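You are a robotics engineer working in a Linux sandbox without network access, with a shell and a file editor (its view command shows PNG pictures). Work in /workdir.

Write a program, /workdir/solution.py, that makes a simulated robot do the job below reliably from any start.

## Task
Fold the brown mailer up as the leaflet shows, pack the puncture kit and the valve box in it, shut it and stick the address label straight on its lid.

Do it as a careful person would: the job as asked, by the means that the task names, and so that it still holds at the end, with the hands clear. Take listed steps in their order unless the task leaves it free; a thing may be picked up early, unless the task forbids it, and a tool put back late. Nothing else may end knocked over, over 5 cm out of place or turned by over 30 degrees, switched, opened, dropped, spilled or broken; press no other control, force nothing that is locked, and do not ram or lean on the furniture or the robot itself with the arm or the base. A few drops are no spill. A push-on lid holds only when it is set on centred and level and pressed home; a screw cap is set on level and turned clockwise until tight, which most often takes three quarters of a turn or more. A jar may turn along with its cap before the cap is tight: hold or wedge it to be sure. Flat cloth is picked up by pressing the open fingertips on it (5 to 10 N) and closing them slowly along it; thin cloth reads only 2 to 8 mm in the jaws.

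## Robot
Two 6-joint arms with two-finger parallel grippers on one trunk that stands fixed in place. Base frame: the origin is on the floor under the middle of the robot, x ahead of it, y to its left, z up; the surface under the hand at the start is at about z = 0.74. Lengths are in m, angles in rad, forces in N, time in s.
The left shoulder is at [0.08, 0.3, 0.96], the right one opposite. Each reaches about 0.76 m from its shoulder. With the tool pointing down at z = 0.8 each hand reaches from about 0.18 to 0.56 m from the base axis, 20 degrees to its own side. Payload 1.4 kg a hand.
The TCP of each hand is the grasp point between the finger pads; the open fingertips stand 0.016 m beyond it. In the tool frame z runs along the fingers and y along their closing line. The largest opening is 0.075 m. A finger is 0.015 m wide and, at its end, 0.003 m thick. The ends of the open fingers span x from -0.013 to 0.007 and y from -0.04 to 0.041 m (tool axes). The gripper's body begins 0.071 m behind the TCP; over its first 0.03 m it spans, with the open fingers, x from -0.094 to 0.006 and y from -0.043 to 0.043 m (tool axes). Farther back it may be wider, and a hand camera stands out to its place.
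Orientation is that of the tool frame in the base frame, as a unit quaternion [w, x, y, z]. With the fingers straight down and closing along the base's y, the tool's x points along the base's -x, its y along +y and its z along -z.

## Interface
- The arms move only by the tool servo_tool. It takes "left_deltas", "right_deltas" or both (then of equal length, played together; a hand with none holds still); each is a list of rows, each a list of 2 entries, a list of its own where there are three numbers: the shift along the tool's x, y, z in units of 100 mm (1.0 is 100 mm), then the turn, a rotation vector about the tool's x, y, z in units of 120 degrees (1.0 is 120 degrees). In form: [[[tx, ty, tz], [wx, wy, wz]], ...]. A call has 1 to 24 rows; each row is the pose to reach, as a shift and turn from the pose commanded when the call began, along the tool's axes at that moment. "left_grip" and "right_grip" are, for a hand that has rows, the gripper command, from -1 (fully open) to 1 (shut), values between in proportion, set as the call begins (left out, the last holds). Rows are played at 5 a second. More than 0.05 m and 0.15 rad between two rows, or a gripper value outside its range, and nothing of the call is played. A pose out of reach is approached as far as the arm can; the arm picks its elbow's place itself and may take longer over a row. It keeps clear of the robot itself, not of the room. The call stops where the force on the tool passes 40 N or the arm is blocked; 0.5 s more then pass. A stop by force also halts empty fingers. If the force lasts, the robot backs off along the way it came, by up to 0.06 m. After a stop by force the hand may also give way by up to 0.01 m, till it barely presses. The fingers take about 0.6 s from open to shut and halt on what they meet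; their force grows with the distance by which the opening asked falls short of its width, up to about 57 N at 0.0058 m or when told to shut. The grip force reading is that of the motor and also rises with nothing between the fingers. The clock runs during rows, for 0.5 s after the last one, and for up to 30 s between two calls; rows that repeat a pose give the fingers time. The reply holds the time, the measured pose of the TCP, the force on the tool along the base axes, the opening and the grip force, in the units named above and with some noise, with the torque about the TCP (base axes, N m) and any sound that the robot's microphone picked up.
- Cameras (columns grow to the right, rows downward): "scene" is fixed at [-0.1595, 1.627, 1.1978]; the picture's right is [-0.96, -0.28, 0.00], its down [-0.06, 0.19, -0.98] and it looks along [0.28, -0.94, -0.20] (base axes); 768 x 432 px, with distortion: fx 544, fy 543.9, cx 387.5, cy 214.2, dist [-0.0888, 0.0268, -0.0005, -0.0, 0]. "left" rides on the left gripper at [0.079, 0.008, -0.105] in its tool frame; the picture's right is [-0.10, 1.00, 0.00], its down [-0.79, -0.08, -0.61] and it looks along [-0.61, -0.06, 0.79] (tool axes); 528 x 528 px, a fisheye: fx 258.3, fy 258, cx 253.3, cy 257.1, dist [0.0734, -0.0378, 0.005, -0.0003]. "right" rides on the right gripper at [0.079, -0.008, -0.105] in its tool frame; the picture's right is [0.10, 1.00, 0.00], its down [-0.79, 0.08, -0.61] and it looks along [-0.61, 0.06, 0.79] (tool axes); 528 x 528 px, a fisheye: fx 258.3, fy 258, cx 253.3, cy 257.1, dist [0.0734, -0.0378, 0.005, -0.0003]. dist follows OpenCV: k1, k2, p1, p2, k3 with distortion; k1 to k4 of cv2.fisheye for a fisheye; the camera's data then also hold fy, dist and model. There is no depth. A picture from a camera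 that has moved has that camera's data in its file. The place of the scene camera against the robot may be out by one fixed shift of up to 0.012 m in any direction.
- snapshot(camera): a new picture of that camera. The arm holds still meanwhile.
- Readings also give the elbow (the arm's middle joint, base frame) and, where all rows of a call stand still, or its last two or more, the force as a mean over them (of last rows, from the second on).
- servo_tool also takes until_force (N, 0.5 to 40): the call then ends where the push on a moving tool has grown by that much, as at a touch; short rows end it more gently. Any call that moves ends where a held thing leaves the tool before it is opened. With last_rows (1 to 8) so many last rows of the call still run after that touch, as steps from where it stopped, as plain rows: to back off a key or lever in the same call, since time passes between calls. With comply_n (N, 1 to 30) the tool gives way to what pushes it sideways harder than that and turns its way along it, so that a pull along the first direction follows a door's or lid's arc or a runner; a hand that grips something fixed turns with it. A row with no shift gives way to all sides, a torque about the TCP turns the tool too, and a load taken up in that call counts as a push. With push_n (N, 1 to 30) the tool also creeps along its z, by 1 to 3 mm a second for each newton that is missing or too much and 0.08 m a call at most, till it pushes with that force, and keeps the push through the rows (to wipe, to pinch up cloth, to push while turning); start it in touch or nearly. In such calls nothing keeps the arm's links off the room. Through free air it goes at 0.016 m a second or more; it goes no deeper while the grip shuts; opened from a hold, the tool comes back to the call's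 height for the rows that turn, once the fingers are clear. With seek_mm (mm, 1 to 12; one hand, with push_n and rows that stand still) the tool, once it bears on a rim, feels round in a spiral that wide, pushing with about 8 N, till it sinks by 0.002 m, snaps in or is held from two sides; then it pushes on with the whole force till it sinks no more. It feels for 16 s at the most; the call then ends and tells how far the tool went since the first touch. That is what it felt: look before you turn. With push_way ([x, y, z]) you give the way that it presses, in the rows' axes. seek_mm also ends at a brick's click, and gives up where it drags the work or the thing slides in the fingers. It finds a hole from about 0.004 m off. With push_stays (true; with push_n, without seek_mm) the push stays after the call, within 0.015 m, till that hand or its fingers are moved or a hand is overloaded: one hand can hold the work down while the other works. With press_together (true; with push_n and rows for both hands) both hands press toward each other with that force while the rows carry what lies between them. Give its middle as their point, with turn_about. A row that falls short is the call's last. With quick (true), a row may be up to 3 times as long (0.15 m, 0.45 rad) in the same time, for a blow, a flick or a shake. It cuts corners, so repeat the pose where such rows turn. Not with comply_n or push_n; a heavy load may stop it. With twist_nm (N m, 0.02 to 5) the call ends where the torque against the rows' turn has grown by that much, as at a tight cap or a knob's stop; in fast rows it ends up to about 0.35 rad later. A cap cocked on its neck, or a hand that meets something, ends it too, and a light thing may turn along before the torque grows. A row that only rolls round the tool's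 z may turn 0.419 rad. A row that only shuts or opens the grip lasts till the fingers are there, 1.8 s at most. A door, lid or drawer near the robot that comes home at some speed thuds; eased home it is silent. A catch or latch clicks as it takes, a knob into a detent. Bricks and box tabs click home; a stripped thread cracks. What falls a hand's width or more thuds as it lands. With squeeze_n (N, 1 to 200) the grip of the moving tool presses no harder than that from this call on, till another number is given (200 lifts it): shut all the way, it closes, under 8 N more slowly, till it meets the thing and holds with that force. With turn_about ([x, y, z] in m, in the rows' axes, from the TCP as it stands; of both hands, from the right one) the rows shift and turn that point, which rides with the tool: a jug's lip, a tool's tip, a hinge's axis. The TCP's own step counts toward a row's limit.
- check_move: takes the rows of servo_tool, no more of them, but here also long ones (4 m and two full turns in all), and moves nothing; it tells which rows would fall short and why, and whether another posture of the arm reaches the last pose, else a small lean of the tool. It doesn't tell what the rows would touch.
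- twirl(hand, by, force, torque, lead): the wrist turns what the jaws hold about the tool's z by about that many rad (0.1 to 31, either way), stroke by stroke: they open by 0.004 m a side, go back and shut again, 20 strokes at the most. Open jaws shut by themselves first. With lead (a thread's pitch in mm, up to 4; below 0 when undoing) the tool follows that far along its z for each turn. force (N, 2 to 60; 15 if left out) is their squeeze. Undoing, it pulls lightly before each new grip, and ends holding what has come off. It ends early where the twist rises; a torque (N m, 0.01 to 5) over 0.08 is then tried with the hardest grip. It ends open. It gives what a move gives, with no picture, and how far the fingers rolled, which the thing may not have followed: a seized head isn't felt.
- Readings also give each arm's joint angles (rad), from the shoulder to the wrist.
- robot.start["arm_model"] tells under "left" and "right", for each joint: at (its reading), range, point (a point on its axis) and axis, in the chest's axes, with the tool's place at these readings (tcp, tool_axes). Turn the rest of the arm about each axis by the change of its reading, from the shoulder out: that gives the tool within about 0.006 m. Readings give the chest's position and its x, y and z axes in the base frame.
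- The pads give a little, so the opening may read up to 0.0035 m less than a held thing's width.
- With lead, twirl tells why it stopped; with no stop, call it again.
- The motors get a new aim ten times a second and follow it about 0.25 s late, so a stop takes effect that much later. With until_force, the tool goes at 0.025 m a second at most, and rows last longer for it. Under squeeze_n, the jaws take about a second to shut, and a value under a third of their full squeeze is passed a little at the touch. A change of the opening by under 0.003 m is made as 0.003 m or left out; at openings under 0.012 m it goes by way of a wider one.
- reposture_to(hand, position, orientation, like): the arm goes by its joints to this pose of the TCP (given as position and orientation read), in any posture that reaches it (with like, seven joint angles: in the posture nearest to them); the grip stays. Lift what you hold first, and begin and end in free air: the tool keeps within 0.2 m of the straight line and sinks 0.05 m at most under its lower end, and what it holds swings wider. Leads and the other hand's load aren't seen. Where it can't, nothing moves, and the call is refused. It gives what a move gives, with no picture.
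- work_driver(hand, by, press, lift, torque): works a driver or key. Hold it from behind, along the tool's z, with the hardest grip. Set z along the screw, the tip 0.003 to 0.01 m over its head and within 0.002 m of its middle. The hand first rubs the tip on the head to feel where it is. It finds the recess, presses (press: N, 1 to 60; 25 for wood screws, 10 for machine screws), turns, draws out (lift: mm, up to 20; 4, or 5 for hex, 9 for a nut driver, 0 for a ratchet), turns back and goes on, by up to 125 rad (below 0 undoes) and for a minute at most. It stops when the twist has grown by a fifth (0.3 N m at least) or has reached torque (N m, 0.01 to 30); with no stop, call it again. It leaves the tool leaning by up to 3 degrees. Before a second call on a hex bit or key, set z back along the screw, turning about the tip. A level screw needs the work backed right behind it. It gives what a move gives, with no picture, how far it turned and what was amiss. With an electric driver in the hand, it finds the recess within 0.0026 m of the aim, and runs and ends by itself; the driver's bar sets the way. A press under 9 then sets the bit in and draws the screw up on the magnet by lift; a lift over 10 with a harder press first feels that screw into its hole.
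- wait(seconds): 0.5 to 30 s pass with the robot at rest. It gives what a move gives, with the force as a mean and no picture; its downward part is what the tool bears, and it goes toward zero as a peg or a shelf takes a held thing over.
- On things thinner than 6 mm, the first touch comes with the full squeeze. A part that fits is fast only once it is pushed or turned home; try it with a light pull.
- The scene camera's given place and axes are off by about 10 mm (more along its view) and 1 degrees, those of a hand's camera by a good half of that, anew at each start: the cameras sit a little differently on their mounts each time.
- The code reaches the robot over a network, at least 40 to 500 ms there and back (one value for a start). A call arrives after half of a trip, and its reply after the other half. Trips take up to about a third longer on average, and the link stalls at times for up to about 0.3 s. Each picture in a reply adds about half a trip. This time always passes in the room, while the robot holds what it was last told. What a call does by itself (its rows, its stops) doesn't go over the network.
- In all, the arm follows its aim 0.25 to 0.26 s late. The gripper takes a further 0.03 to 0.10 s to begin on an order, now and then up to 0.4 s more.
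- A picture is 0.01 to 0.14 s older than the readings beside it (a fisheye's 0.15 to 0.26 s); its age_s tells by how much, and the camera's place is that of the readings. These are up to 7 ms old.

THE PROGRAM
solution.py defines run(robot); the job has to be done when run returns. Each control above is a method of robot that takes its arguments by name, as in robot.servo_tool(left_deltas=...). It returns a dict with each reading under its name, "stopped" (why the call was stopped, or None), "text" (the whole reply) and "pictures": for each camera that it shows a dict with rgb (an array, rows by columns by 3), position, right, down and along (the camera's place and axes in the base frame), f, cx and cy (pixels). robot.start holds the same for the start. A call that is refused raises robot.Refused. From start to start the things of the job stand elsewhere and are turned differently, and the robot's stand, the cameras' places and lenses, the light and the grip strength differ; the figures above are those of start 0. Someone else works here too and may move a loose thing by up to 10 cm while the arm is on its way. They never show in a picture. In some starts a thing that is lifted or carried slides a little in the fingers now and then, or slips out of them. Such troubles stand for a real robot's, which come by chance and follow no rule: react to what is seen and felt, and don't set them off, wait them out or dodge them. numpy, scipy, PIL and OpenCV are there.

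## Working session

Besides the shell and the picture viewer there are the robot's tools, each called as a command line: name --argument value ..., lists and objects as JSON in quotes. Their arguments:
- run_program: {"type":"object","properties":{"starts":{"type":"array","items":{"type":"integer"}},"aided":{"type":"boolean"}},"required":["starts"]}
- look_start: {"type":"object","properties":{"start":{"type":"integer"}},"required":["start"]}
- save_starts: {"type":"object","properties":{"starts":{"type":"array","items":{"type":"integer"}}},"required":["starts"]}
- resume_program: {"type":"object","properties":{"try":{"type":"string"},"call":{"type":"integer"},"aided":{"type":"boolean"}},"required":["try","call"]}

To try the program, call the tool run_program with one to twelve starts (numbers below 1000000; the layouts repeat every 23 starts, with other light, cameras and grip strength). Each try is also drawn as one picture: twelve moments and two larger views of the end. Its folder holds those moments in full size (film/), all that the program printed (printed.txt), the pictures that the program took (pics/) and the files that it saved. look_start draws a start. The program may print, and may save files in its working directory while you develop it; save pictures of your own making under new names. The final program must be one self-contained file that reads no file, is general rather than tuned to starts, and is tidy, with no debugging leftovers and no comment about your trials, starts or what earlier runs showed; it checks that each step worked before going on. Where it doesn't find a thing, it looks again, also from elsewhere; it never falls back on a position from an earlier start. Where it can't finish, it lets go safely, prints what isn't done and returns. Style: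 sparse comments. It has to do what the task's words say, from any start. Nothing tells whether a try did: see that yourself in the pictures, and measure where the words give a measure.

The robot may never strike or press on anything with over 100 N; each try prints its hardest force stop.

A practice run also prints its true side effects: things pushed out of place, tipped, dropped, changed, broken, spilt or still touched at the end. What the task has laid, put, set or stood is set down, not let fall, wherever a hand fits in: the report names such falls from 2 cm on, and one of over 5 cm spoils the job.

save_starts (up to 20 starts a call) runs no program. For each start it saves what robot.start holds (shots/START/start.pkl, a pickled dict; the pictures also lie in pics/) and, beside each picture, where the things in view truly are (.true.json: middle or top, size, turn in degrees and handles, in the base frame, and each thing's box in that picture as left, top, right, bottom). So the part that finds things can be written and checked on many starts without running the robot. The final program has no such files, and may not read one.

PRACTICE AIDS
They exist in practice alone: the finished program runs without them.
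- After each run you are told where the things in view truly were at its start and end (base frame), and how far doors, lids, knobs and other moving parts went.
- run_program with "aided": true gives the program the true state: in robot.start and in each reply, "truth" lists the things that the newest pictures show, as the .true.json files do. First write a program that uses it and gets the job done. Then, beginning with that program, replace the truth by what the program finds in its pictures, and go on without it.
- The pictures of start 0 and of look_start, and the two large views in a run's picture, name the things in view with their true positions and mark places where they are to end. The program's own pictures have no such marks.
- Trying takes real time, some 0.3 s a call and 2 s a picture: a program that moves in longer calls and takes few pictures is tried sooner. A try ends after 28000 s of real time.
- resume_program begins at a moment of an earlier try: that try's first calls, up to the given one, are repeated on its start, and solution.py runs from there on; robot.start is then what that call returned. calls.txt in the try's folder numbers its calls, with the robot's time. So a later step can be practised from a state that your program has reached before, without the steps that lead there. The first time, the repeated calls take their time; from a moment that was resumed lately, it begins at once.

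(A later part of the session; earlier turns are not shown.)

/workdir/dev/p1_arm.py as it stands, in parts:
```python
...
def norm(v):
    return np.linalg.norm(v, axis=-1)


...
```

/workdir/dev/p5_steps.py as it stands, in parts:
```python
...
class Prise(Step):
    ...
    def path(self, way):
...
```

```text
truly, parts that move: brown mailer lid turns from 90 (shut) to 0 (open) degrees: -0 at the start, -2.9 to 91.5 on the way, 91 at the end; brown mailer back wall turns from 90 (shut) to 0 (open) degrees: -0 at the start, -0 to 151.9 on the way, 91.2 at the end; brown mailer right lid wing turns from 90 (shut) to 0 (open) degrees: 0 at the start, -0.5 to 152.9 on the way, 90.9 at the end; brown mailer right back ear turns from 90 (shut) to 0 (open) degrees: 0 at the start, -44.2 to 154 on the way, 89.5 at the end; brown mailer tuck flap turns from 90 (shut) to 0 (open) degrees: -0 at the start, -4.8 to 136.9 on the way, 88.6 at the end; brown mailer left lid wing turns from 90 (shut) to 0 (open) degrees: 0 at the start, 0 to 159.5 on the way, 94.5 at the end; brown mailer right outer wall turns from 90 (shut) to 0 (open) degrees: 0 at the start, 0 to 90.5 on the way, 89.5 at the end; brown mailer right front ear turns from 90 (shut) to 0 (open) degrees: -0 at the start, -3.4 to 154.2 on the way, 89.5 at the end
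trying again: moved puncture kit

start 87: the program ran to its end; ended at 2151 s after 869 calls; force stops 0; side effects: none; picture: runs/093_start87/film.png
truly, at the start (base frame, m): brown mailer middle [0.366, 0.101, 0.741], turned 163.0 degrees; puncture kit middle [0.329, 0.413, 0.748], turned 132.0 degrees; brown mailer inside top [0.365, 0.098, 0.743], turned 163.0 degrees; valve box middle [0.477, 0.403, 0.748], turned -118.0 degrees; address label middle [0.432, -0.251, 0.815], turned -115.0 degrees; brown mailer right back ear middle [0.238, 0.048, 0.741], turned to 0.0 degrees (shut 90.0, open 0.0); brown mailer right lid wing middle [0.226, -0.042, 0.741], turned to 0.0 degrees (shut 90.0, open 0.0); brown mailer back wall middle [0.34, 0.016, 0.741], turned to -0.0 degrees (shut 90.0, open 0.0); brown mailer lid middle [0.315, -0.067, 0.741], turned to -0.0 degrees (shut 90.0, open 0.0); brown mailer right outer wall middle [0.26, 0.134, 0.741], turned to 0.0 degrees (shut 90.0, open 0.0); brown mailer right front ear middle [0.289, 0.216, 0.741], turned to -0.0 degrees (shut 90.0, open 0.0); brown mailer right wall top middle [0.23, 0.143, 0.741], turned to 0.0 degrees (shut 90.0, open 0.0); brown mailer tuck flap middle [0.291, -0.148, 0.741], turned to -0.0 degrees (shut 90.0, open 0.0); brown mailer left lid wing middle [0.403, -0.096, 0.741], turned to 0.0 degrees (shut 90.0, open 0.0); brown mailer right inner wall middle [0.201, 0.151, 0.741], turned to 0.0 degrees (shut 90.0, open 0.0); brown mailer front wall middle [0.392, 0.186, 0.741], turned to 0.0 degrees (shut 90.0, open 0.0)
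truly, at the end (base frame, m): brown mailer inside top [0.378, 0.027, 0.743], turned -97.0 degrees; address label middle [0.372, 0.005, 0.796], turned -98.0 degrees; label feeder middle [0.455, -0.262, 0.777], turned -115.0 degrees; brown mailer left wall top middle [0.384, 0.107, 0.797], turned to 86.4 degrees (shut 90.0, open 0.0); brown mailer left front ear middle [0.35, 0.111, 0.768], turned to 89.5 degrees (shut 90.0, open 0.0); brown mailer left outer wall middle [0.384, 0.11, 0.769], turned to 89.5 degrees (shut 90.0, open 0.0); brown mailer left inner wall middle [0.383, 0.103, 0.77], turned to 92.9 degrees (shut 90.0, open 0.0); brown mailer left lid wing middle [0.382, 0.096, 0.774], turned to 97.7 degrees (shut 90.0, open 0.0); brown mailer right wall top middle [0.364, -0.052, 0.796], turned to 92.5 degrees (shut 90.0, open 0.0); brown mailer right outer wall middle [0.363, -0.056, 0.769], turned to 89.5 degrees (shut 90.0, open 0.0); brown mailer right inner wall middle [0.364, -0.048, 0.769], turned to 86.7 degrees (shut 90.0, open 0.0); brown mailer right lid wing middle [0.365, -0.043, 0.774], turned to 92.3 degrees (shut 90.0, open 0.0); brown mailer front wall middle [0.313, 0.035, 0.769], turned to 89.4 degrees (shut 90.0, open 0.0); brown mailer tuck flap middle [0.316, 0.035, 0.768], turned to 88.4 degrees (shut 90.0, open 0.0); brown mailer lid middle [0.374, 0.027, 0.794], turned to 91.1 degrees (shut 90.0, open 0.0); brown mailer back wall middle [0.434, 0.02, 0.769], turned to 91.1 degrees (shut 90.0, open 0.0)
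truly, parts that move: brown mailer right back ear turns from 90 (shut) to 0 (open) degrees: 0 at the start, -39.6 to 156.8 on the way, 89.5 at the end; brown mailer right lid wing turns from 90 (shut) to 0 (open) degrees: 0 at the start, 0 to 155.1 on the way, 92.3 at the end; brown mailer back wall turns from 90 (shut) to 0 (open) degrees: -0 at the start, -0 to 159.8 on the way, 91.1 at the end; brown mailer lid turns from 90 (shut) to 0 (open) degrees: -0 at the start, -2.3 to 91.5 on the way, 91.1 at the end; brown mailer right outer wall turns from 90 (shut) to 0 (open) degrees: 0 at the start, 0 to 90.5 on the way, 89.5 at the end; brown mailer right front ear turns from 90 (shut) to 0 (open) degrees: -0 at the start, -7.3 to 153.5 on the way, 89.5 at the end; brown mailer right wall top turns from 90 (shut) to 0 (open) degrees: 0 at the start, 0 to 98.1 on the way, 92.5 at the end; brown mailer tuck flap turns from 90 (shut) to 0 (open) degrees: -0 at the start, -4.2 to 132.9 on the way, 88.4 at the end
```

```bash
cd /workdir; md5sum solution.py tmp/final_093.py; ls runs | tail -13; ls runs/093_start44 runs/093_start44/film 2>/dev/null | head -30; cat tmp/ends.py; python3 tmp/ends.py 93
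```

```text
62c886bf86c92f271c86c9c545d8e973  solution.py
62c886bf86c92f271c86c9c545d8e973  tmp/final_093.py
092_start1033
093_start44
093_start66
093_start67
093_start68
093_start74
093_start79
093_start80
093_start82
093_start83
093_start86
093_start87
093_start89
runs/093_start44:
calls.txt
film
film.png
pics
printed.txt
solution.py

runs/093_start44/film:
00_0s.png
01_55s.png
02_119s.png
03_181s.png
04_296s.png
05_458s.png
06_720s.png
07_943s.png
08_1166s.png
09_1366s.png
10_1686s.png
11_2040s.png
import sys,glob,os,cv2,numpy as np
num=lambda f:int(os.path.basename(f).split('_')[0])
ims=[]
for d in sorted(glob.glob(f'/workdir/runs/{int(sys.argv[1]):03d}_*')):
    fs=sorted([f for f in glob.glob(d+'/pics/*.png') if 'scene' not in f],key=num)
    for f in fs[-2:]:
        im=cv2.resize(cv2.imread(f)[::-1,::-1][130:450,104:424].copy(),(250,250),interpolation=cv2.INTER_AREA)
        cv2.putText(im,d.split('start')[1],(3,16),0,0.55,(0,255,255),2); ims.append(im)
while len(ims)%6: ims.append(ims[0]*0)
cv2.imwrite('/workdir/tmp/a.png',np.vstack([np.hstack(ims[i:i+6]) for i in range(0,len(ims),6)]))
```

View /workdir/tmp/a.png

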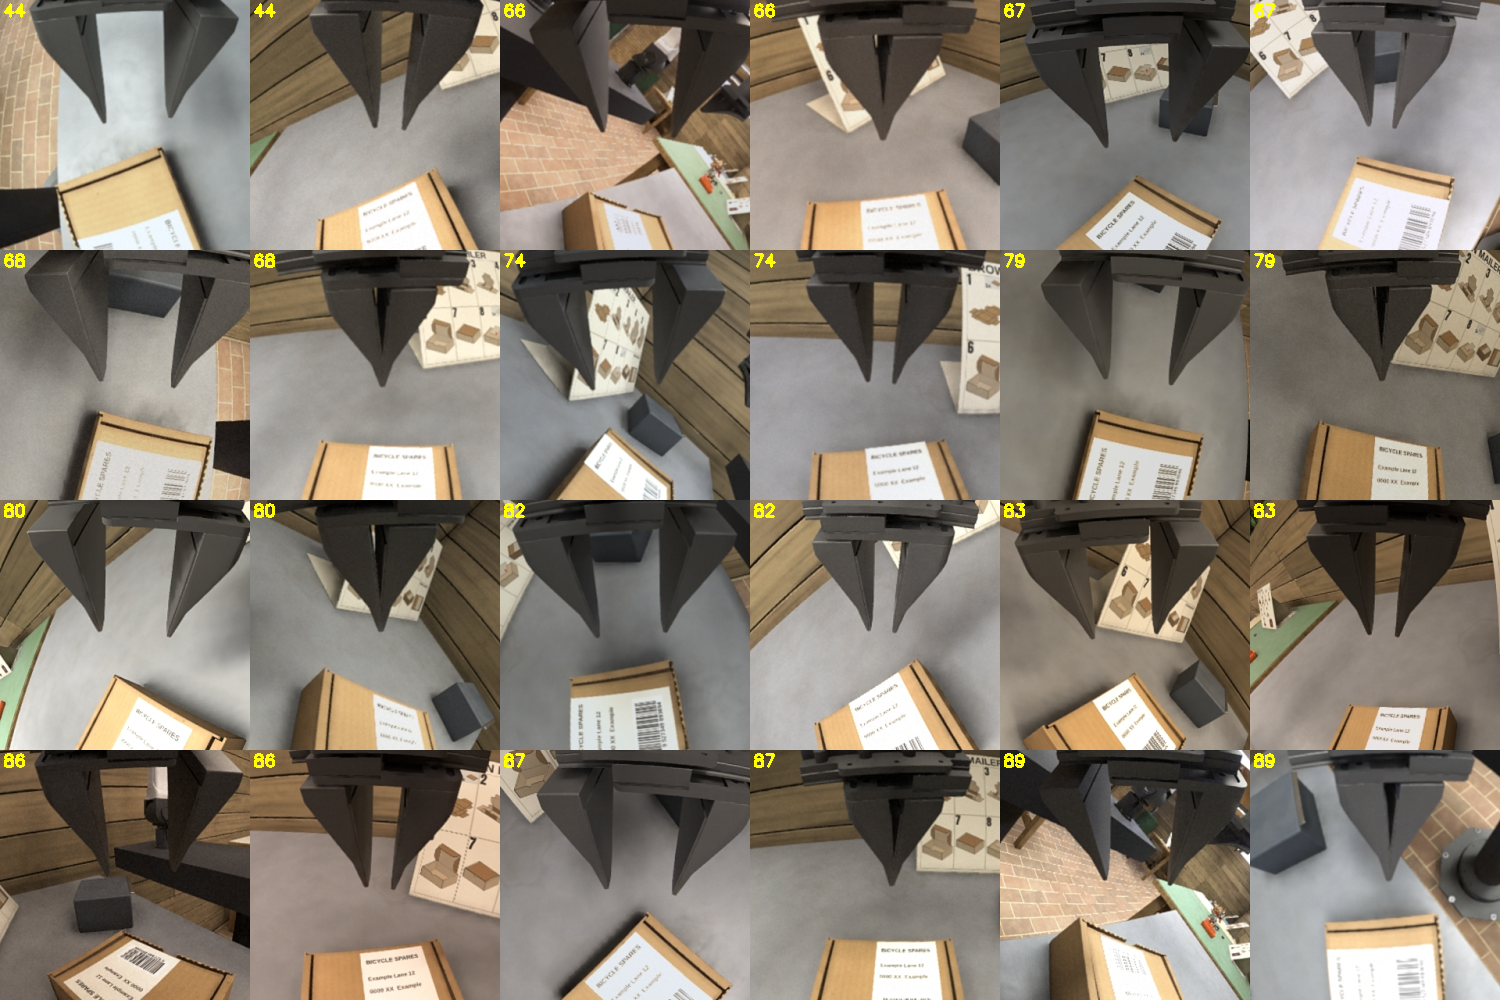

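```bash
cd /workdir; cat > tmp/inside.py <<'EOF'
import sys,glob,os,cv2,numpy as np
num=lambda f:int(os.path.basename(f).split('_')[0])
ims=[]
for d in sorted(glob.glob(f'/workdir/runs/{int(sys.argv[1]):03d}_*')):
    fs=sorted([f for f in glob.glob(d+'/pics/*.png') if 'scene' not in f],key=num)
    out=np.zeros((250,250,3),np.uint8)
    for f in fs[::-1]:
        im=cv2.imread(f); h=cv2.cvtColor(im,cv2.COLOR_BGR2HSV).astype(int)
        def blob(m):
            n,l,s,c=cv2.connectedComponentsWithStats(cv2.morphologyEx(np.uint8(m),cv2.MORPH_CLOSE,np.ones((5,5))))
            if n<2: return 0,np.zeros(2)
            k=1+s[1:,4].argmax(); return s[k,4],c[k]
        a,p=blob(((h[...,0]<5)|(h[...,0]>172))&(h[...,1]>135)&(h[...,2]>60)); b,q=blob((h[...,0]>58)&(h[...,0]<88)&(h[...,1]>90)&(h[...,2]>40))
        if a>120 and b>120 and np.linalg.norm(p-q)<130:
            out=cv2.getRectSubPix(im,(250,250),tuple((p+q)/2))[::-1,::-1].copy(); break
    cv2.putText(out,d.split('start')[1]+f' {num(f)}/{num(fs[-1])}',(3,16),0,0.55,(0,255,255),2); ims.append(out)
while len(ims)%6: ims.append(ims[0]*0)
cv2.imwrite('/workdir/tmp/a.png',np.vstack([np.hstack(ims[i:i+6]) for i in range(0,len(ims),6)]))
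EOF
python3 tmp/inside.py 93; for n in 44 83 68; do echo == $n; grep -n -i -B2 -A1 "stop\|left the" runs/093_start$n/calls.txt | cut -c1-230 | head -12; done; head -3 runs/093_start44/calls.txt | cut -c1-200
```

```text
== 44
== 83
== 68
1 2.8 s servo_tool
2 4.8 s servo_tool
3 5.0 s snapshot
```

View /workdir/tmp/a.png

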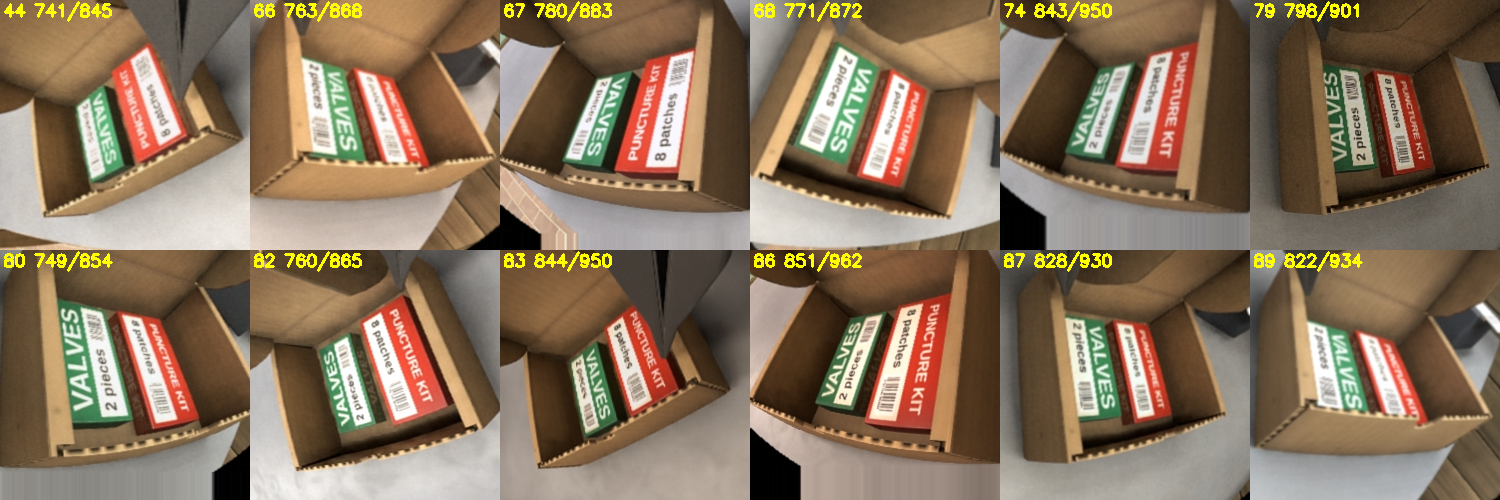

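View /workdir/runs/093_start68/film.png

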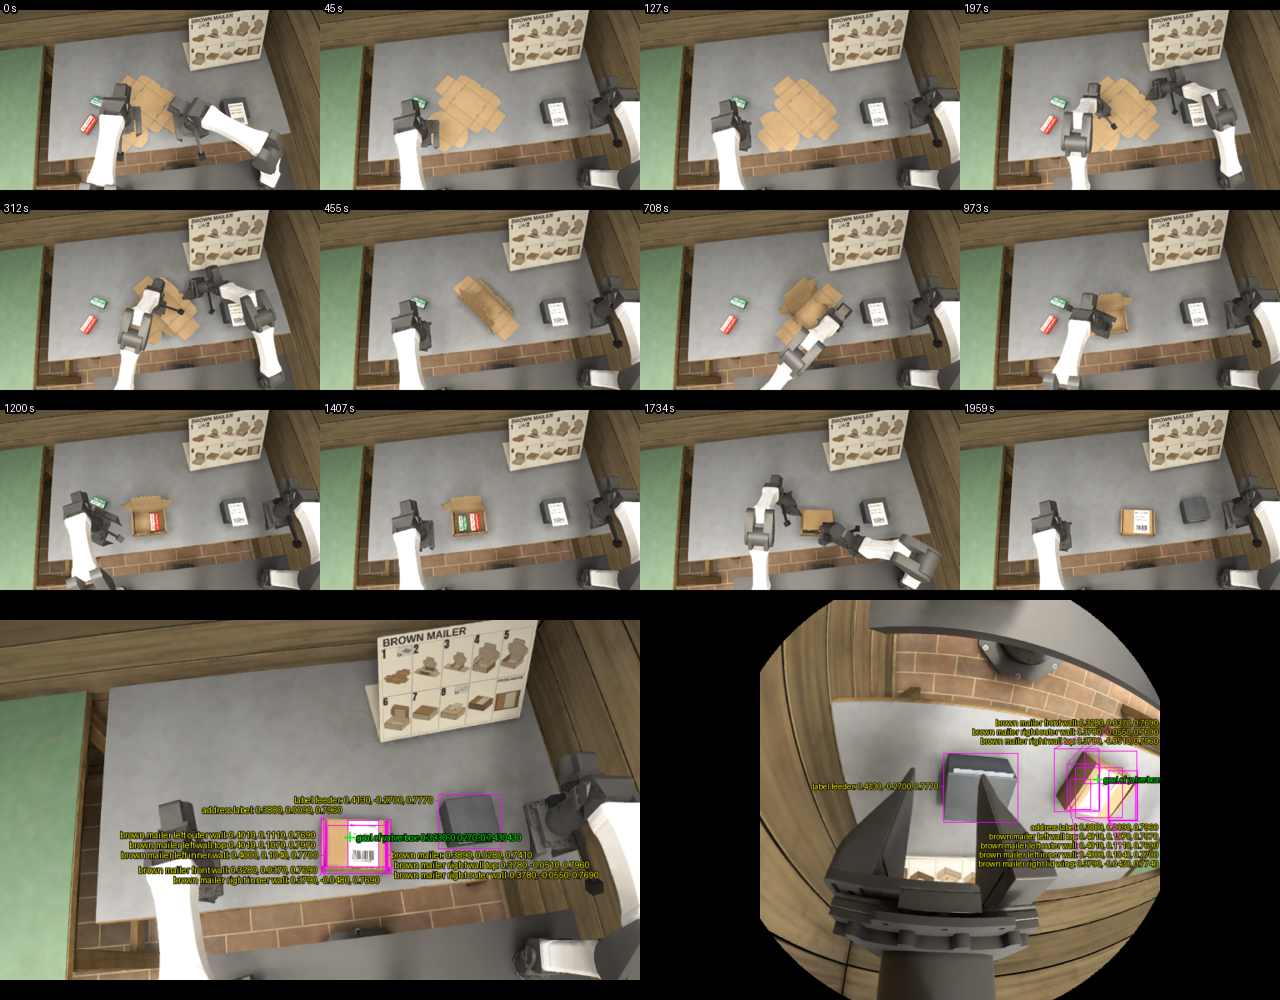

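run_program --starts '[92,93,117,95,96,98,99,100,101,104,107,108]'

```text
start 92: the program ran to its end; ended at 3042 s after 1080 calls; force stops 0; side effects: none; picture: runs/094_start92/film.png
truly, at the start (base frame, m): brown mailer middle [0.346, 0.093, 0.741], turned -104.0 degrees; puncture kit middle [0.233, 0.359, 0.748], turned 91.0 degrees; brown mailer inside top [0.35, 0.092, 0.743], turned -104.0 degrees; valve box middle [0.434, 0.349, 0.748], turned -11.0 degrees; address label middle [0.428, -0.119, 0.815], turned -107.0 degrees; brown mailer right front ear middle [0.234, 0.012, 0.741], turned to -0.0 degrees (shut 90.0, open 0.0); brown mailer right outer wall middle [0.318, -0.014, 0.741], turned to 0.0 degrees (shut 90.0, open 0.0); brown mailer right wall top middle [0.31, -0.044, 0.741], turned to 0.0 degrees (shut 90.0, open 0.0); brown mailer right inner wall middle [0.303, -0.073, 0.741], turned to 0.0 degrees (shut 90.0, open 0.0); brown mailer left front ear middle [0.288, 0.219, 0.741], turned to -0.0 degrees (shut 90.0, open 0.0); brown mailer front wall middle [0.26, 0.116, 0.741], turned to 0.0 degrees (shut 90.0, open 0.0); brown mailer right back ear middle [0.404, -0.032, 0.741], turned to 0.0 degrees (shut 90.0, open 0.0); brown mailer left wall top middle [0.381, 0.231, 0.741], turned to 0.0 degrees (shut 90.0, open 0.0); brown mailer left inner wall middle [0.389, 0.26, 0.741], turned to 0.0 degrees (shut 90.0, open 0.0); brown mailer left outer wall middle [0.374, 0.201, 0.741], turned to 0.0 degrees (shut 90.0, open 0.0); brown mailer back wall middle [0.432, 0.071, 0.741], turned to -0.0 degrees (shut 90.0, open 0.0)
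truly, at the end (base frame, m): address label middle [0.371, 0.055, 0.796], turned -89.0 degrees; brown mailer left wall top middle [0.366, 0.156, 0.797], turned to 83.4 degrees (shut 90.0, open 0.0); brown mailer left outer wall middle [0.366, 0.159, 0.769], turned to 89.5 degrees (shut 90.0, open 0.0); brown mailer left inner wall middle [0.367, 0.152, 0.77], turned to 95.8 degrees (shut 90.0, open 0.0); brown mailer left lid wing middle [0.366, 0.145, 0.774], turned to 96.1 degrees (shut 90.0, open 0.0); brown mailer lid middle [0.369, 0.075, 0.794], turned to 91.2 degrees (shut 90.0, open 0.0); brown mailer front wall middle [0.307, 0.074, 0.769], turned to 89.4 degrees (shut 90.0, open 0.0); label feeder middle [0.453, -0.127, 0.777], turned -107.0 degrees; brown mailer back wall middle [0.429, 0.077, 0.769], turned to 91.0 degrees (shut 90.0, open 0.0); brown mailer right wall top middle [0.37, -0.005, 0.796], turned to 92.6 degrees (shut 90.0, open 0.0); brown mailer right lid wing middle [0.37, 0.005, 0.774], turned to 93.4 degrees (shut 90.0, open 0.0); brown mailer right outer wall middle [0.37, -0.008, 0.769], turned to 89.5 degrees (shut 90.0, open 0.0); brown mailer right inner wall middle [0.37, -0.001, 0.769], turned to 86.7 degrees (shut 90.0, open 0.0)
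truly, parts that move: brown mailer right front ear turns from 90 (shut) to 0 (open) degrees: -0 at the start, -5.8 to 150.8 on the way, 89.5 at the end; brown mailer right outer wall turns from 90 (shut) to 0 (open) degrees: 0 at the start, 0 to 90.5 on the way, 89.5 at the end; brown mailer right wall top turns from 90 (shut) to 0 (open) degrees: 0 at the start, 0 to 99.1 on the way, 92.6 at the end; brown mailer right inner wall turns from 90 (shut) to 0 (open) degrees: 0 at the start, 0 to 110.5 on the way, 86.7 at the end; brown mailer left front ear turns from 90 (shut) to 0 (open) degrees: -0 at the start, -5.8 to 154.7 on the way, 89.5 at the end; brown mailer front wall turns from 90 (shut) to 0 (open) degrees: 0 at the start, 0 to 137.4 on the way, 89.4 at the end; brown mailer right back ear turns from 90 (shut) to 0 (open) degrees: 0 at the start, -45.2 to 152.3 on the way, 89.5 at the end; brown mailer left wall top turns from 90 (shut) to 0 (open) degrees: 0 at the start, 0 to 99.6 on the way, 83.4 at the end
trying again: moved puncture kit

start 93: the program ran to its end; ended at 2173 s after 849 calls; force stops 0; side effects: none; picture: runs/094_start93/film.png
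truly, at the start (base frame, m): brown mailer middle [0.332, -0.006, 0.741], turned -65.0 degrees; puncture kit middle [0.219, 0.388, 0.748], turned 50.0 degrees; brown mailer inside top [0.336, -0.005, 0.743], turned -65.0 degrees; valve box middle [0.376, 0.34, 0.748], turned 1.0 degrees; address label middle [0.356, -0.282, 0.815], turned -78.0 degrees; brown mailer right front ear middle [0.299, -0.141, 0.741], turned to -0.0 degrees (shut 90.0, open 0.0); brown mailer right outer wall middle [0.38, -0.107, 0.741], turned to 0.0 degrees (shut 90.0, open 0.0); brown mailer right wall top middle [0.393, -0.135, 0.741], turned to 0.0 degrees (shut 90.0, open 0.0); brown mailer front wall middle [0.252, -0.044, 0.741], turned to 0.0 degrees (shut 90.0, open 0.0); brown mailer right inner wall middle [0.406, -0.162, 0.741], turned to 0.0 degrees (shut 90.0, open 0.0); brown mailer right back ear middle [0.458, -0.066, 0.741], turned to 0.0 degrees (shut 90.0, open 0.0); label feeder middle [0.381, -0.276, 0.777], turned -78.0 degrees; brown mailer back wall middle [0.413, 0.032, 0.741], turned to -0.0 degrees (shut 90.0, open 0.0); brown mailer left back ear middle [0.366, 0.128, 0.741], turned to 0.0 degrees (shut 90.0, open 0.0); brown mailer left lid wing middle [0.454, 0.153, 0.741], turned to 0.0 degrees (shut 90.0, open 0.0); brown mailer left inner wall middle [0.259, 0.149, 0.741], turned to 0.0 degrees (shut 90.0, open 0.0)
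truly, at the end (base frame, m): brown mailer middle [0.388, 0.022, 0.741], turned -98.0 degrees; brown mailer inside top [0.392, 0.022, 0.743], turned -98.0 degrees; address label middle [0.398, 0.0, 0.796], turned -98.0 degrees; label feeder middle [0.381, -0.276, 0.777], turned -78.0 degrees; brown mailer left wall top middle [0.398, 0.102, 0.797], turned to 89.0 degrees (shut 90.0, open 0.0); brown mailer left front ear middle [0.364, 0.106, 0.768], turned to 89.5 degrees (shut 90.0, open 0.0); brown mailer left outer wall middle [0.399, 0.105, 0.769], turned to 89.5 degrees (shut 90.0, open 0.0); brown mailer left inner wall middle [0.398, 0.098, 0.77], turned to 90.2 degrees (shut 90.0, open 0.0); brown mailer left lid wing middle [0.397, 0.091, 0.774], turned to 96.8 degrees (shut 90.0, open 0.0); brown mailer right wall top middle [0.377, -0.057, 0.796], turned to 92.6 degrees (shut 90.0, open 0.0); brown mailer right outer wall middle [0.376, -0.061, 0.769], turned to 89.5 degrees (shut 90.0, open 0.0); brown mailer right inner wall middle [0.377, -0.054, 0.769], turned to 86.7 degrees (shut 90.0, open 0.0); brown mailer right lid wing middle [0.378, -0.047, 0.774], turned to 97.7 degrees (shut 90.0, open 0.0); brown mailer front wall middle [0.326, 0.03, 0.769], turned to 89.4 degrees (shut 90.0, open 0.0); brown mailer tuck flap middle [0.329, 0.03, 0.768], turned to 88.4 degrees (shut 90.0, open 0.0); brown mailer lid middle [0.388, 0.022, 0.794], turned to 91.1 degrees (shut 90.0, open 0.0)
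truly, parts that move: brown mailer right front ear turns from 90 (shut) to 0 (open) degrees: -0 at the start, -7.3 to 155.6 on the way, 89.5 at the end; brown mailer right outer wall turns from 90 (shut) to 0 (open) degrees: 0 at the start, 0 to 90.5 on the way, 89.5 at the end; brown mailer right wall top turns from 90 (shut) to 0 (open) degrees: 0 at the start, 0 to 98.9 on the way, 92.6 at the end; brown mailer front wall turns from 90 (shut) to 0 (open) degrees: 0 at the start, 0 to 138.1 on the way, 89.4 at the end; brown mailer right inner wall turns from 90 (shut) to 0 (open) degrees: 0 at the start, 0 to 110.4 on the way, 86.7 at the end; brown mailer right back ear turns from 90 (shut) to 0 (open) degrees: 0 at the start, -63.8 to 155.1 on the way, 89.5 at the end; brown mailer back wall turns from 90 (shut) to 0 (open) degrees: -0 at the start, -0 to 157.8 on the way, 91.1 at the end; brown mailer left back ear turns from 90 (shut) to 0 (open) degrees: 0 at the start, -63.8 to 150 on the way, 89.5 at the end

start 117: the program ran to its end; ended at 2037 s after 797 calls; force stops 0; side effects: none; picture: runs/094_start117/film.png
truly, at the start (base frame, m): brown mailer middle [0.443, 0.106, 0.741], turned -68.0 degrees; puncture kit middle [0.391, 0.404, 0.748], turned -130.0 degrees; brown mailer inside top [0.446, 0.107, 0.743], turned -68.0 degrees; valve box middle [0.532, 0.401, 0.748], turned -53.0 degrees; address label middle [0.329, -0.149, 0.815], turned -68.0 degrees; label feeder middle [0.354, -0.139, 0.777], turned -68.0 degrees; brown mailer right front ear middle [0.401, -0.026, 0.741], turned to -0.0 degrees (shut 90.0, open 0.0); brown mailer front wall middle [0.36, 0.073, 0.741], turned to 0.0 degrees (shut 90.0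, open 0.0); brown mailer left inner wall middle [0.379, 0.266, 0.741], turned to 0.0 degrees (shut 90.0, open 0.0); brown mailer left wall top middle [0.39, 0.238, 0.741], turned to 0.0 degrees (shut 90.0, open 0.0); brown mailer left outer wall middle [0.402, 0.209, 0.741], turned to 0.0 degrees (shut 90.0, open 0.0); brown mailer left front ear middle [0.322, 0.173, 0.741], turned to -0.0 degrees (shut 90.0, open 0.0); brown mailer right outer wall middle [0.483, 0.003, 0.741], turned to 0.0 degrees (shut 90.0, open 0.0); brown mailer right wall top middle [0.495, -0.026, 0.741], turned to 0.0 degrees (shut 90.0, open 0.0); brown mailer left back ear middle [0.485, 0.238, 0.741], turned to 0.0 degrees (shut 90.0, open 0.0); brown mailer right inner wall middle [0.506, -0.054, 0.741], turned to 0.0 degrees (shut 90.0, open 0.0)
truly, at the end (base frame, m): brown mailer middle [0.379, 0.052, 0.741], turned -91.0 degrees; brown mailer inside top [0.383, 0.052, 0.743], turned -91.0 degrees; address label middle [0.377, 0.035, 0.796], turned -91.0 degrees; brown mailer left wall top middle [0.381, 0.133, 0.797], turned to 82.1 degrees (shut 90.0, open 0.0); label feeder middle [0.354, -0.139, 0.777], turned -68.0 degrees; brown mailer left outer wall middle [0.381, 0.136, 0.769], turned to 89.5 degrees (shut 90.0, open 0.0); brown mailer left inner wall middle [0.38, 0.129, 0.77], turned to 97.1 degrees (shut 90.0, open 0.0); brown mailer left lid wing middle [0.38, 0.122, 0.774], turned to 95.8 degrees (shut 90.0, open 0.0); brown mailer lid middle [0.379, 0.052, 0.794], turned to 91.1 degrees (shut 90.0, open 0.0); brown mailer front wall middle [0.317, 0.054, 0.769], turned to 89.4 degrees (shut 90.0, open 0.0); brown mailer tuck flap middle [0.32, 0.054, 0.768],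 turned to 88.4 degrees (shut 90.0, open 0.0); brown mailer right wall top middle [0.377, -0.028, 0.796], turned to 92.6 degrees (shut 90.0, open 0.0); brown mailer right front ear middle [0.342, -0.027, 0.768], turned to 89.5 degrees (shut 90.0, open 0.0); brown mailer right outer wall middle [0.376, -0.031, 0.769], turned to 89.5 degrees (shut 90.0, open 0.0); brown mailer back wall middle [0.44, 0.051, 0.769], turned to 91.1 degrees (shut 90.0, open 0.0); brown mailer right inner wall middle [0.377, -0.024, 0.769], turned to 86.7 degrees (shut 90.0, open 0.0)
truly, parts that move: brown mailer right front ear turns from 90 (shut) to 0 (open) degrees: -0 at the start, -11.6 to 153 on the way, 89.5 at the end; brown mailer front wall turns from 90 (shut) to 0 (open) degrees: 0 at the start, 0 to 140.2 on the way, 89.4 at the end; brown mailer left inner wall turns from 90 (shut) to 0 (open) degrees: 0 at the start, 0 to 106.7 on the way, 97.1 at the end; brown mailer left wall top turns from 90 (shut) to 0 (open) degrees: 0 at the start, 0 to 98.6 on the way, 82.1 at the end; brown mailer left outer wall turns from 90 (shut) to 0 (open) degrees: 0 at the start, 0 to 90.5 on the way, 89.5 at the end; brown mailer left front ear turns from 90 (shut) to 0 (open) degrees: -0 at the start, -11.6 to 153.3 on the way, 89.5 at the end; brown mailer right outer wall turns from 90 (shut) to 0 (open) degrees: 0 at the start, 0 to 90.5 on the way, 89.5 at the end; brown mailer right wall top turns from 90 (shut) to 0 (open) degrees: 0 at the start, 0 to 99.1 on the way, 92.6 at the end

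start 95: the program ran to its end; ended at 2449 s after 948 calls; force stops 0; side effects: none; picture: runs/094_start95/film.png
truly, at the start (base frame, m): brown mailer middle [0.555, -0.011, 0.741], turned 70.0 degrees; puncture kit middle [0.244, 0.245, 0.748], turned 178.0 degrees; brown mailer inside top [0.551, -0.01, 0.743], turned 70.0 degrees; valve box middle [0.475, 0.223, 0.748], turned -49.0 degrees; address label middle [0.249, -0.426, 0.815], turned -81.0 degrees; brown mailer tuck flap middle [0.311, 0.078, 0.741], turned to -0.0 degrees (shut 90.0, open 0.0); brown mailer lid middle [0.389, 0.05, 0.741], turned to -0.0 degrees (shut 90.0, open 0.0); brown mailer left lid wing middle [0.356, -0.036, 0.741], turned to 0.0 degrees (shut 90.0, open 0.0); brown mailer right lid wing middle [0.42, 0.137, 0.741], turned to 0.0 degrees (shut 90.0, open 0.0); brown mailer left back ear middle [0.436, -0.082, 0.741], turned to 0.0 degrees (shut 90.0, open 0.0); brown mailer back wall middle [0.471, 0.019, 0.741], turned to -0.0 degrees (shut 90.0, open 0.0); brown mailer left inner wall middle [0.496, -0.173, 0.741], turned to 0.0 degrees (shut 90.0, open 0.0); brown mailer right back ear middle [0.51, 0.12, 0.741], turned to 0.0 degrees (shut 90.0, open 0.0); brown mailer left wall top middle [0.506, -0.144, 0.741], turned to 0.0 degrees (shut 90.0, open 0.0); brown mailer left outer wall middle [0.517, -0.115, 0.741], turned to 0.0 degrees (shut 90.0, open 0.0); label feeder middle [0.274, -0.422, 0.777], turned -81.0 degrees
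truly, at the end (base frame, m): brown mailer middle [0.384, -0.052, 0.741], turned -81.0 degrees; address label middle [0.387, -0.07, 0.796], turned -80.0 degrees; label feeder middle [0.274, -0.422, 0.777], turned -81.0 degrees; brown mailer right wall top middle [0.397, -0.132, 0.797], turned to 83.0 degrees (shut 90.0, open 0.0); brown mailer right outer wall middle [0.397, -0.135, 0.769], turned to 89.5 degrees (shut 90.0, open 0.0); brown mailer right inner wall middle [0.396, -0.128, 0.77], turned to 96.2 degrees (shut 90.0, open 0.0); brown mailer right lid wing middle [0.395, -0.122, 0.774], turned to 92.9 degrees (shut 90.0, open 0.0); brown mailer front wall middle [0.323, -0.062, 0.769], turned to 89.4 degrees (shut 90.0, open 0.0); brown mailer lid middle [0.384, -0.052, 0.794], turned to 91.2 degrees (shut 90.0, open 0.0); brown mailer left wall top middle [0.371, 0.027, 0.797], turned to 90.1 degrees (shut 90.0, open 0.0); brown mailer left outer wall middle [0.37, 0.03, 0.769], turned to 89.5 degrees (shut 90.0, open 0.0); brown mailer left inner wall middle [0.371, 0.023, 0.769], turned to 89.2 degrees (shut 90.0, open 0.0); brown mailer left lid wing middle [0.372, 0.017, 0.774], turned to 95.9 degrees (shut 90.0, open 0.0); brown mailer back wall middle [0.444, -0.043, 0.769], turned to 91.0 degrees (shut 90.0, open 0.0)
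truly, parts that move: brown mailer tuck flap turns from 90 (shut) to 0 (open) degrees: -0 at the start, -6.4 to 130.3 on the way, 88.3 at the end; brown mailer lid turns from 90 (shut) to 0 (open) degrees: -0 at the start, -2.7 to 91.5 on the way, 91.2 at the end; brown mailer left lid wing turns from 90 (shut) to 0 (open) degrees: 0 at the start, -0.3 to 160.9 on the way, 95.9 at the end; brown mailer right lid wing turns from 90 (shut) to 0 (open) degrees: 0 at the start, 0 to 155.9 on the way, 92.9 at the end; brown mailer left back ear turns from 90 (shut) to 0 (open) degrees: 0 at the start, -31.1 to 154.5 on the way, 89.5 at the end; brown mailer back wall turns from 90 (shut) to 0 (open) degrees: -0 at the start, -0 to 148.8 on the way, 91 at the end; brown mailer left inner wall turns from 90 (shut) to 0 (open) degrees: 0 at the start, 0 to 106.1 on the way, 89.2 at the end; brown mailer right back ear turns from 90 (shut) to 0 (open) degrees: 0 at the start, -31.1 to 150.9 on the way, 89.5 at the end
trying again: snag stopped in row 5 (left hand): the held thing left the tool; the commanded pose is now the measured one
trying again: missing puncture kit
trying again: missing valve box

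start 96: the program ran to its end; ended at 2011 s after 849 calls; force stops 0; side effects: none; picture: runs/094_start96/film.png
truly, at the start (base frame, m): brown mailer middle [0.343, 0.023, 0.741], turned -61.0 degrees; puncture kit middle [0.25, 0.323, 0.748], turned 49.0 degrees; brown mailer inside top [0.347, 0.025, 0.743], turned -61.0 degrees; valve box middle [0.397, 0.272, 0.748], turned -140.0 degrees; address label middle [0.462, -0.26, 0.815], turned -76.0 degrees; brown mailer right front ear middle [0.318, -0.113, 0.741], turned to -0.0 degrees (shut 90.0, open 0.0); brown mailer left back ear middle [0.368, 0.16, 0.741], turned to 0.0 degrees (shut 90.0, open 0.0); brown mailer right outer wall middle [0.397, -0.074, 0.741], turned to 0.0 degrees (shut 90.0, open 0.0); brown mailer left inner wall middle [0.26, 0.174, 0.741], turned to 0.0 degrees (shut 90.0, open 0.0); brown mailer left wall top middle [0.275, 0.148, 0.741], turned to 0.0 degrees (shut 90.0, open 0.0); brown mailer right wall top middle [0.412, -0.101, 0.741], turned to 0.0 degrees (shut 90.0, open 0.0); brown mailer left outer wall middle [0.289, 0.121, 0.741], turned to 0.0 degrees (shut 90.0, open 0.0); brown mailer front wall middle [0.266, -0.019, 0.741], turned to 0.0 degrees (shut 90.0, open 0.0); brown mailer right inner wall middle [0.426, -0.127, 0.741], turned to 0.0 degrees (shut 90.0, open 0.0); brown mailer left lid wing middle [0.454, 0.19, 0.741], turned to 0.0 degrees (shut 90.0, open 0.0); brown mailer back wall middle [0.421, 0.066, 0.741], turned to -0.0 degrees (shut 90.0, open 0.0)
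truly, at the end (base frame, m): brown mailer middle [0.372, 0.033, 0.741], turned -96.0 degrees; brown mailer inside top [0.376, 0.033, 0.743], turned -96.0 degrees; address label middle [0.373, 0.012, 0.796], turned -97.0 degrees; label feeder middle [0.487, -0.254, 0.777], turned -76.0 degrees; brown mailer left wall top middle [0.381, 0.113, 0.797], turned to 82.6 degrees (shut 90.0, open 0.0); brown mailer left outer wall middle [0.381, 0.116, 0.769], turned to 89.5 degrees (shut 90.0, open 0.0); brown mailer left inner wall middle [0.381, 0.109, 0.77], turned to 96.6 degrees (shut 90.0, open 0.0); brown mailer right wall top middle [0.364, -0.047, 0.796], turned to 92.6 degrees (shut 90.0, open 0.0); brown mailer right outer wall middle [0.363, -0.05, 0.769], turned to 89.5 degrees (shut 90.0, open 0.0); brown mailer right front ear middle [0.329, -0.043, 0.768], turned to 89.5 degrees (shut 90.0, open 0.0); brown mailer right inner wall middle [0.364, -0.043, 0.769], turned to 86.6 degrees (shut 90.0, open 0.0); brown mailer right lid wing middle [0.364, -0.037, 0.774], turned to 94.0 degrees (shut 90.0, open 0.0); brown mailer front wall middle [0.311, 0.04, 0.769], turned to 89.4 degrees (shut 90.0, open 0.0); brown mailer tuck flap middle [0.314, 0.039, 0.768], turned to 88.3 degrees (shut 90.0, open 0.0); brown mailer lid middle [0.373, 0.033, 0.794], turned to 91.2 degrees (shut 90.0, open 0.0); brown mailer back wall middle [0.433, 0.026, 0.769], turned to 91.0 degrees (shut 90.0, open 0.0)
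truly, parts that move: brown mailer right front ear turns from 90 (shut) to 0 (open) degrees: -0 at the start, -5.7 to 155.4 on the way, 89.5 at the end; brown mailer left back ear turns from 90 (shut) to 0 (open) degrees: 0 at the start, -61 to 146.2 on the way, 89.5 at the end; brown mailer right outer wall turns from 90 (shut) to 0 (open) degrees: 0 at the start, 0 to 90.5 on the way, 89.5 at the end; brown mailer left inner wall turns from 90 (shut) to 0 (open) degrees: 0 at the start, 0 to 110.3 on the way, 96.6 at the end; brown mailer left wall top turns from 90 (shut) to 0 (open) degrees: 0 at the start, 0 to 98.4 on the way, 82.6 at the end; brown mailer right wall top turns from 90 (shut) to 0 (open) degrees: 0 at the start, -0.4 to 98.8 on the way, 92.6 at the end; brown mailer left outer wall turns from 90 (shut) to 0 (open) degrees: 0 at the start, 0 to 90.5 on the way, 89.5 at the end; brown mailer front wall turns from 90 (shut) to 0 (open) degrees: 0 at the start, 0 to 137.3 on the way, 89.4 at the end

start 98: the program ran to its end; ended at 2431 s after 881 calls; force stops 0; side effects: none; picture: runs/094_start98/film.png
truly, at the start (base frame, m): brown mailer middle [0.34, 0.121, 0.741], turned -109.0 degrees; puncture kit middle [0.359, 0.399, 0.748], turned -168.0 degrees; brown mailer inside top [0.344, 0.12, 0.743], turned -109.0 degrees; valve box middle [0.493, 0.376, 0.748], turned 126.0 degrees; address label middle [0.512, -0.208, 0.815], turned -69.0 degrees; brown mailer right outer wall middle [0.304, 0.016, 0.741], turned to 0.0 degrees (shut 90.0, open 0.0); brown mailer right wall top middle [0.294, -0.013, 0.741], turned to 0.0 degrees (shut 90.0, open 0.0); brown mailer right front ear middle [0.223, 0.048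, 0.741], turned to -0.0 degrees (shut 90.0, open 0.0); brown mailer right inner wall middle [0.285, -0.042, 0.741], turned to 0.0 degrees (shut 90.0, open 0.0); brown mailer right back ear middle [0.389, -0.009, 0.741], turned to 0.0 degrees (shut 90.0, open 0.0); brown mailer front wall middle [0.256, 0.149, 0.741], turned to 0.0 degrees (shut 90.0, open 0.0); brown mailer back wall middle [0.425, 0.092, 0.741], turned to -0.0 degrees (shut 90.0, open 0.0); brown mailer left front ear middle [0.292, 0.251, 0.741], turned to -0.0 degrees (shut 90.0, open 0.0); brown mailer left outer wall middle [0.376, 0.226, 0.741], turned to 0.0 degrees (shut 90.0, open 0.0); brown mailer left wall top middle [0.386, 0.255, 0.741], turned to 0.0 degrees (shut 90.0, open 0.0); brown mailer right lid wing middle [0.479, -0.024, 0.741], turned to 0.0 degrees (shut 90.0, open 0.0)
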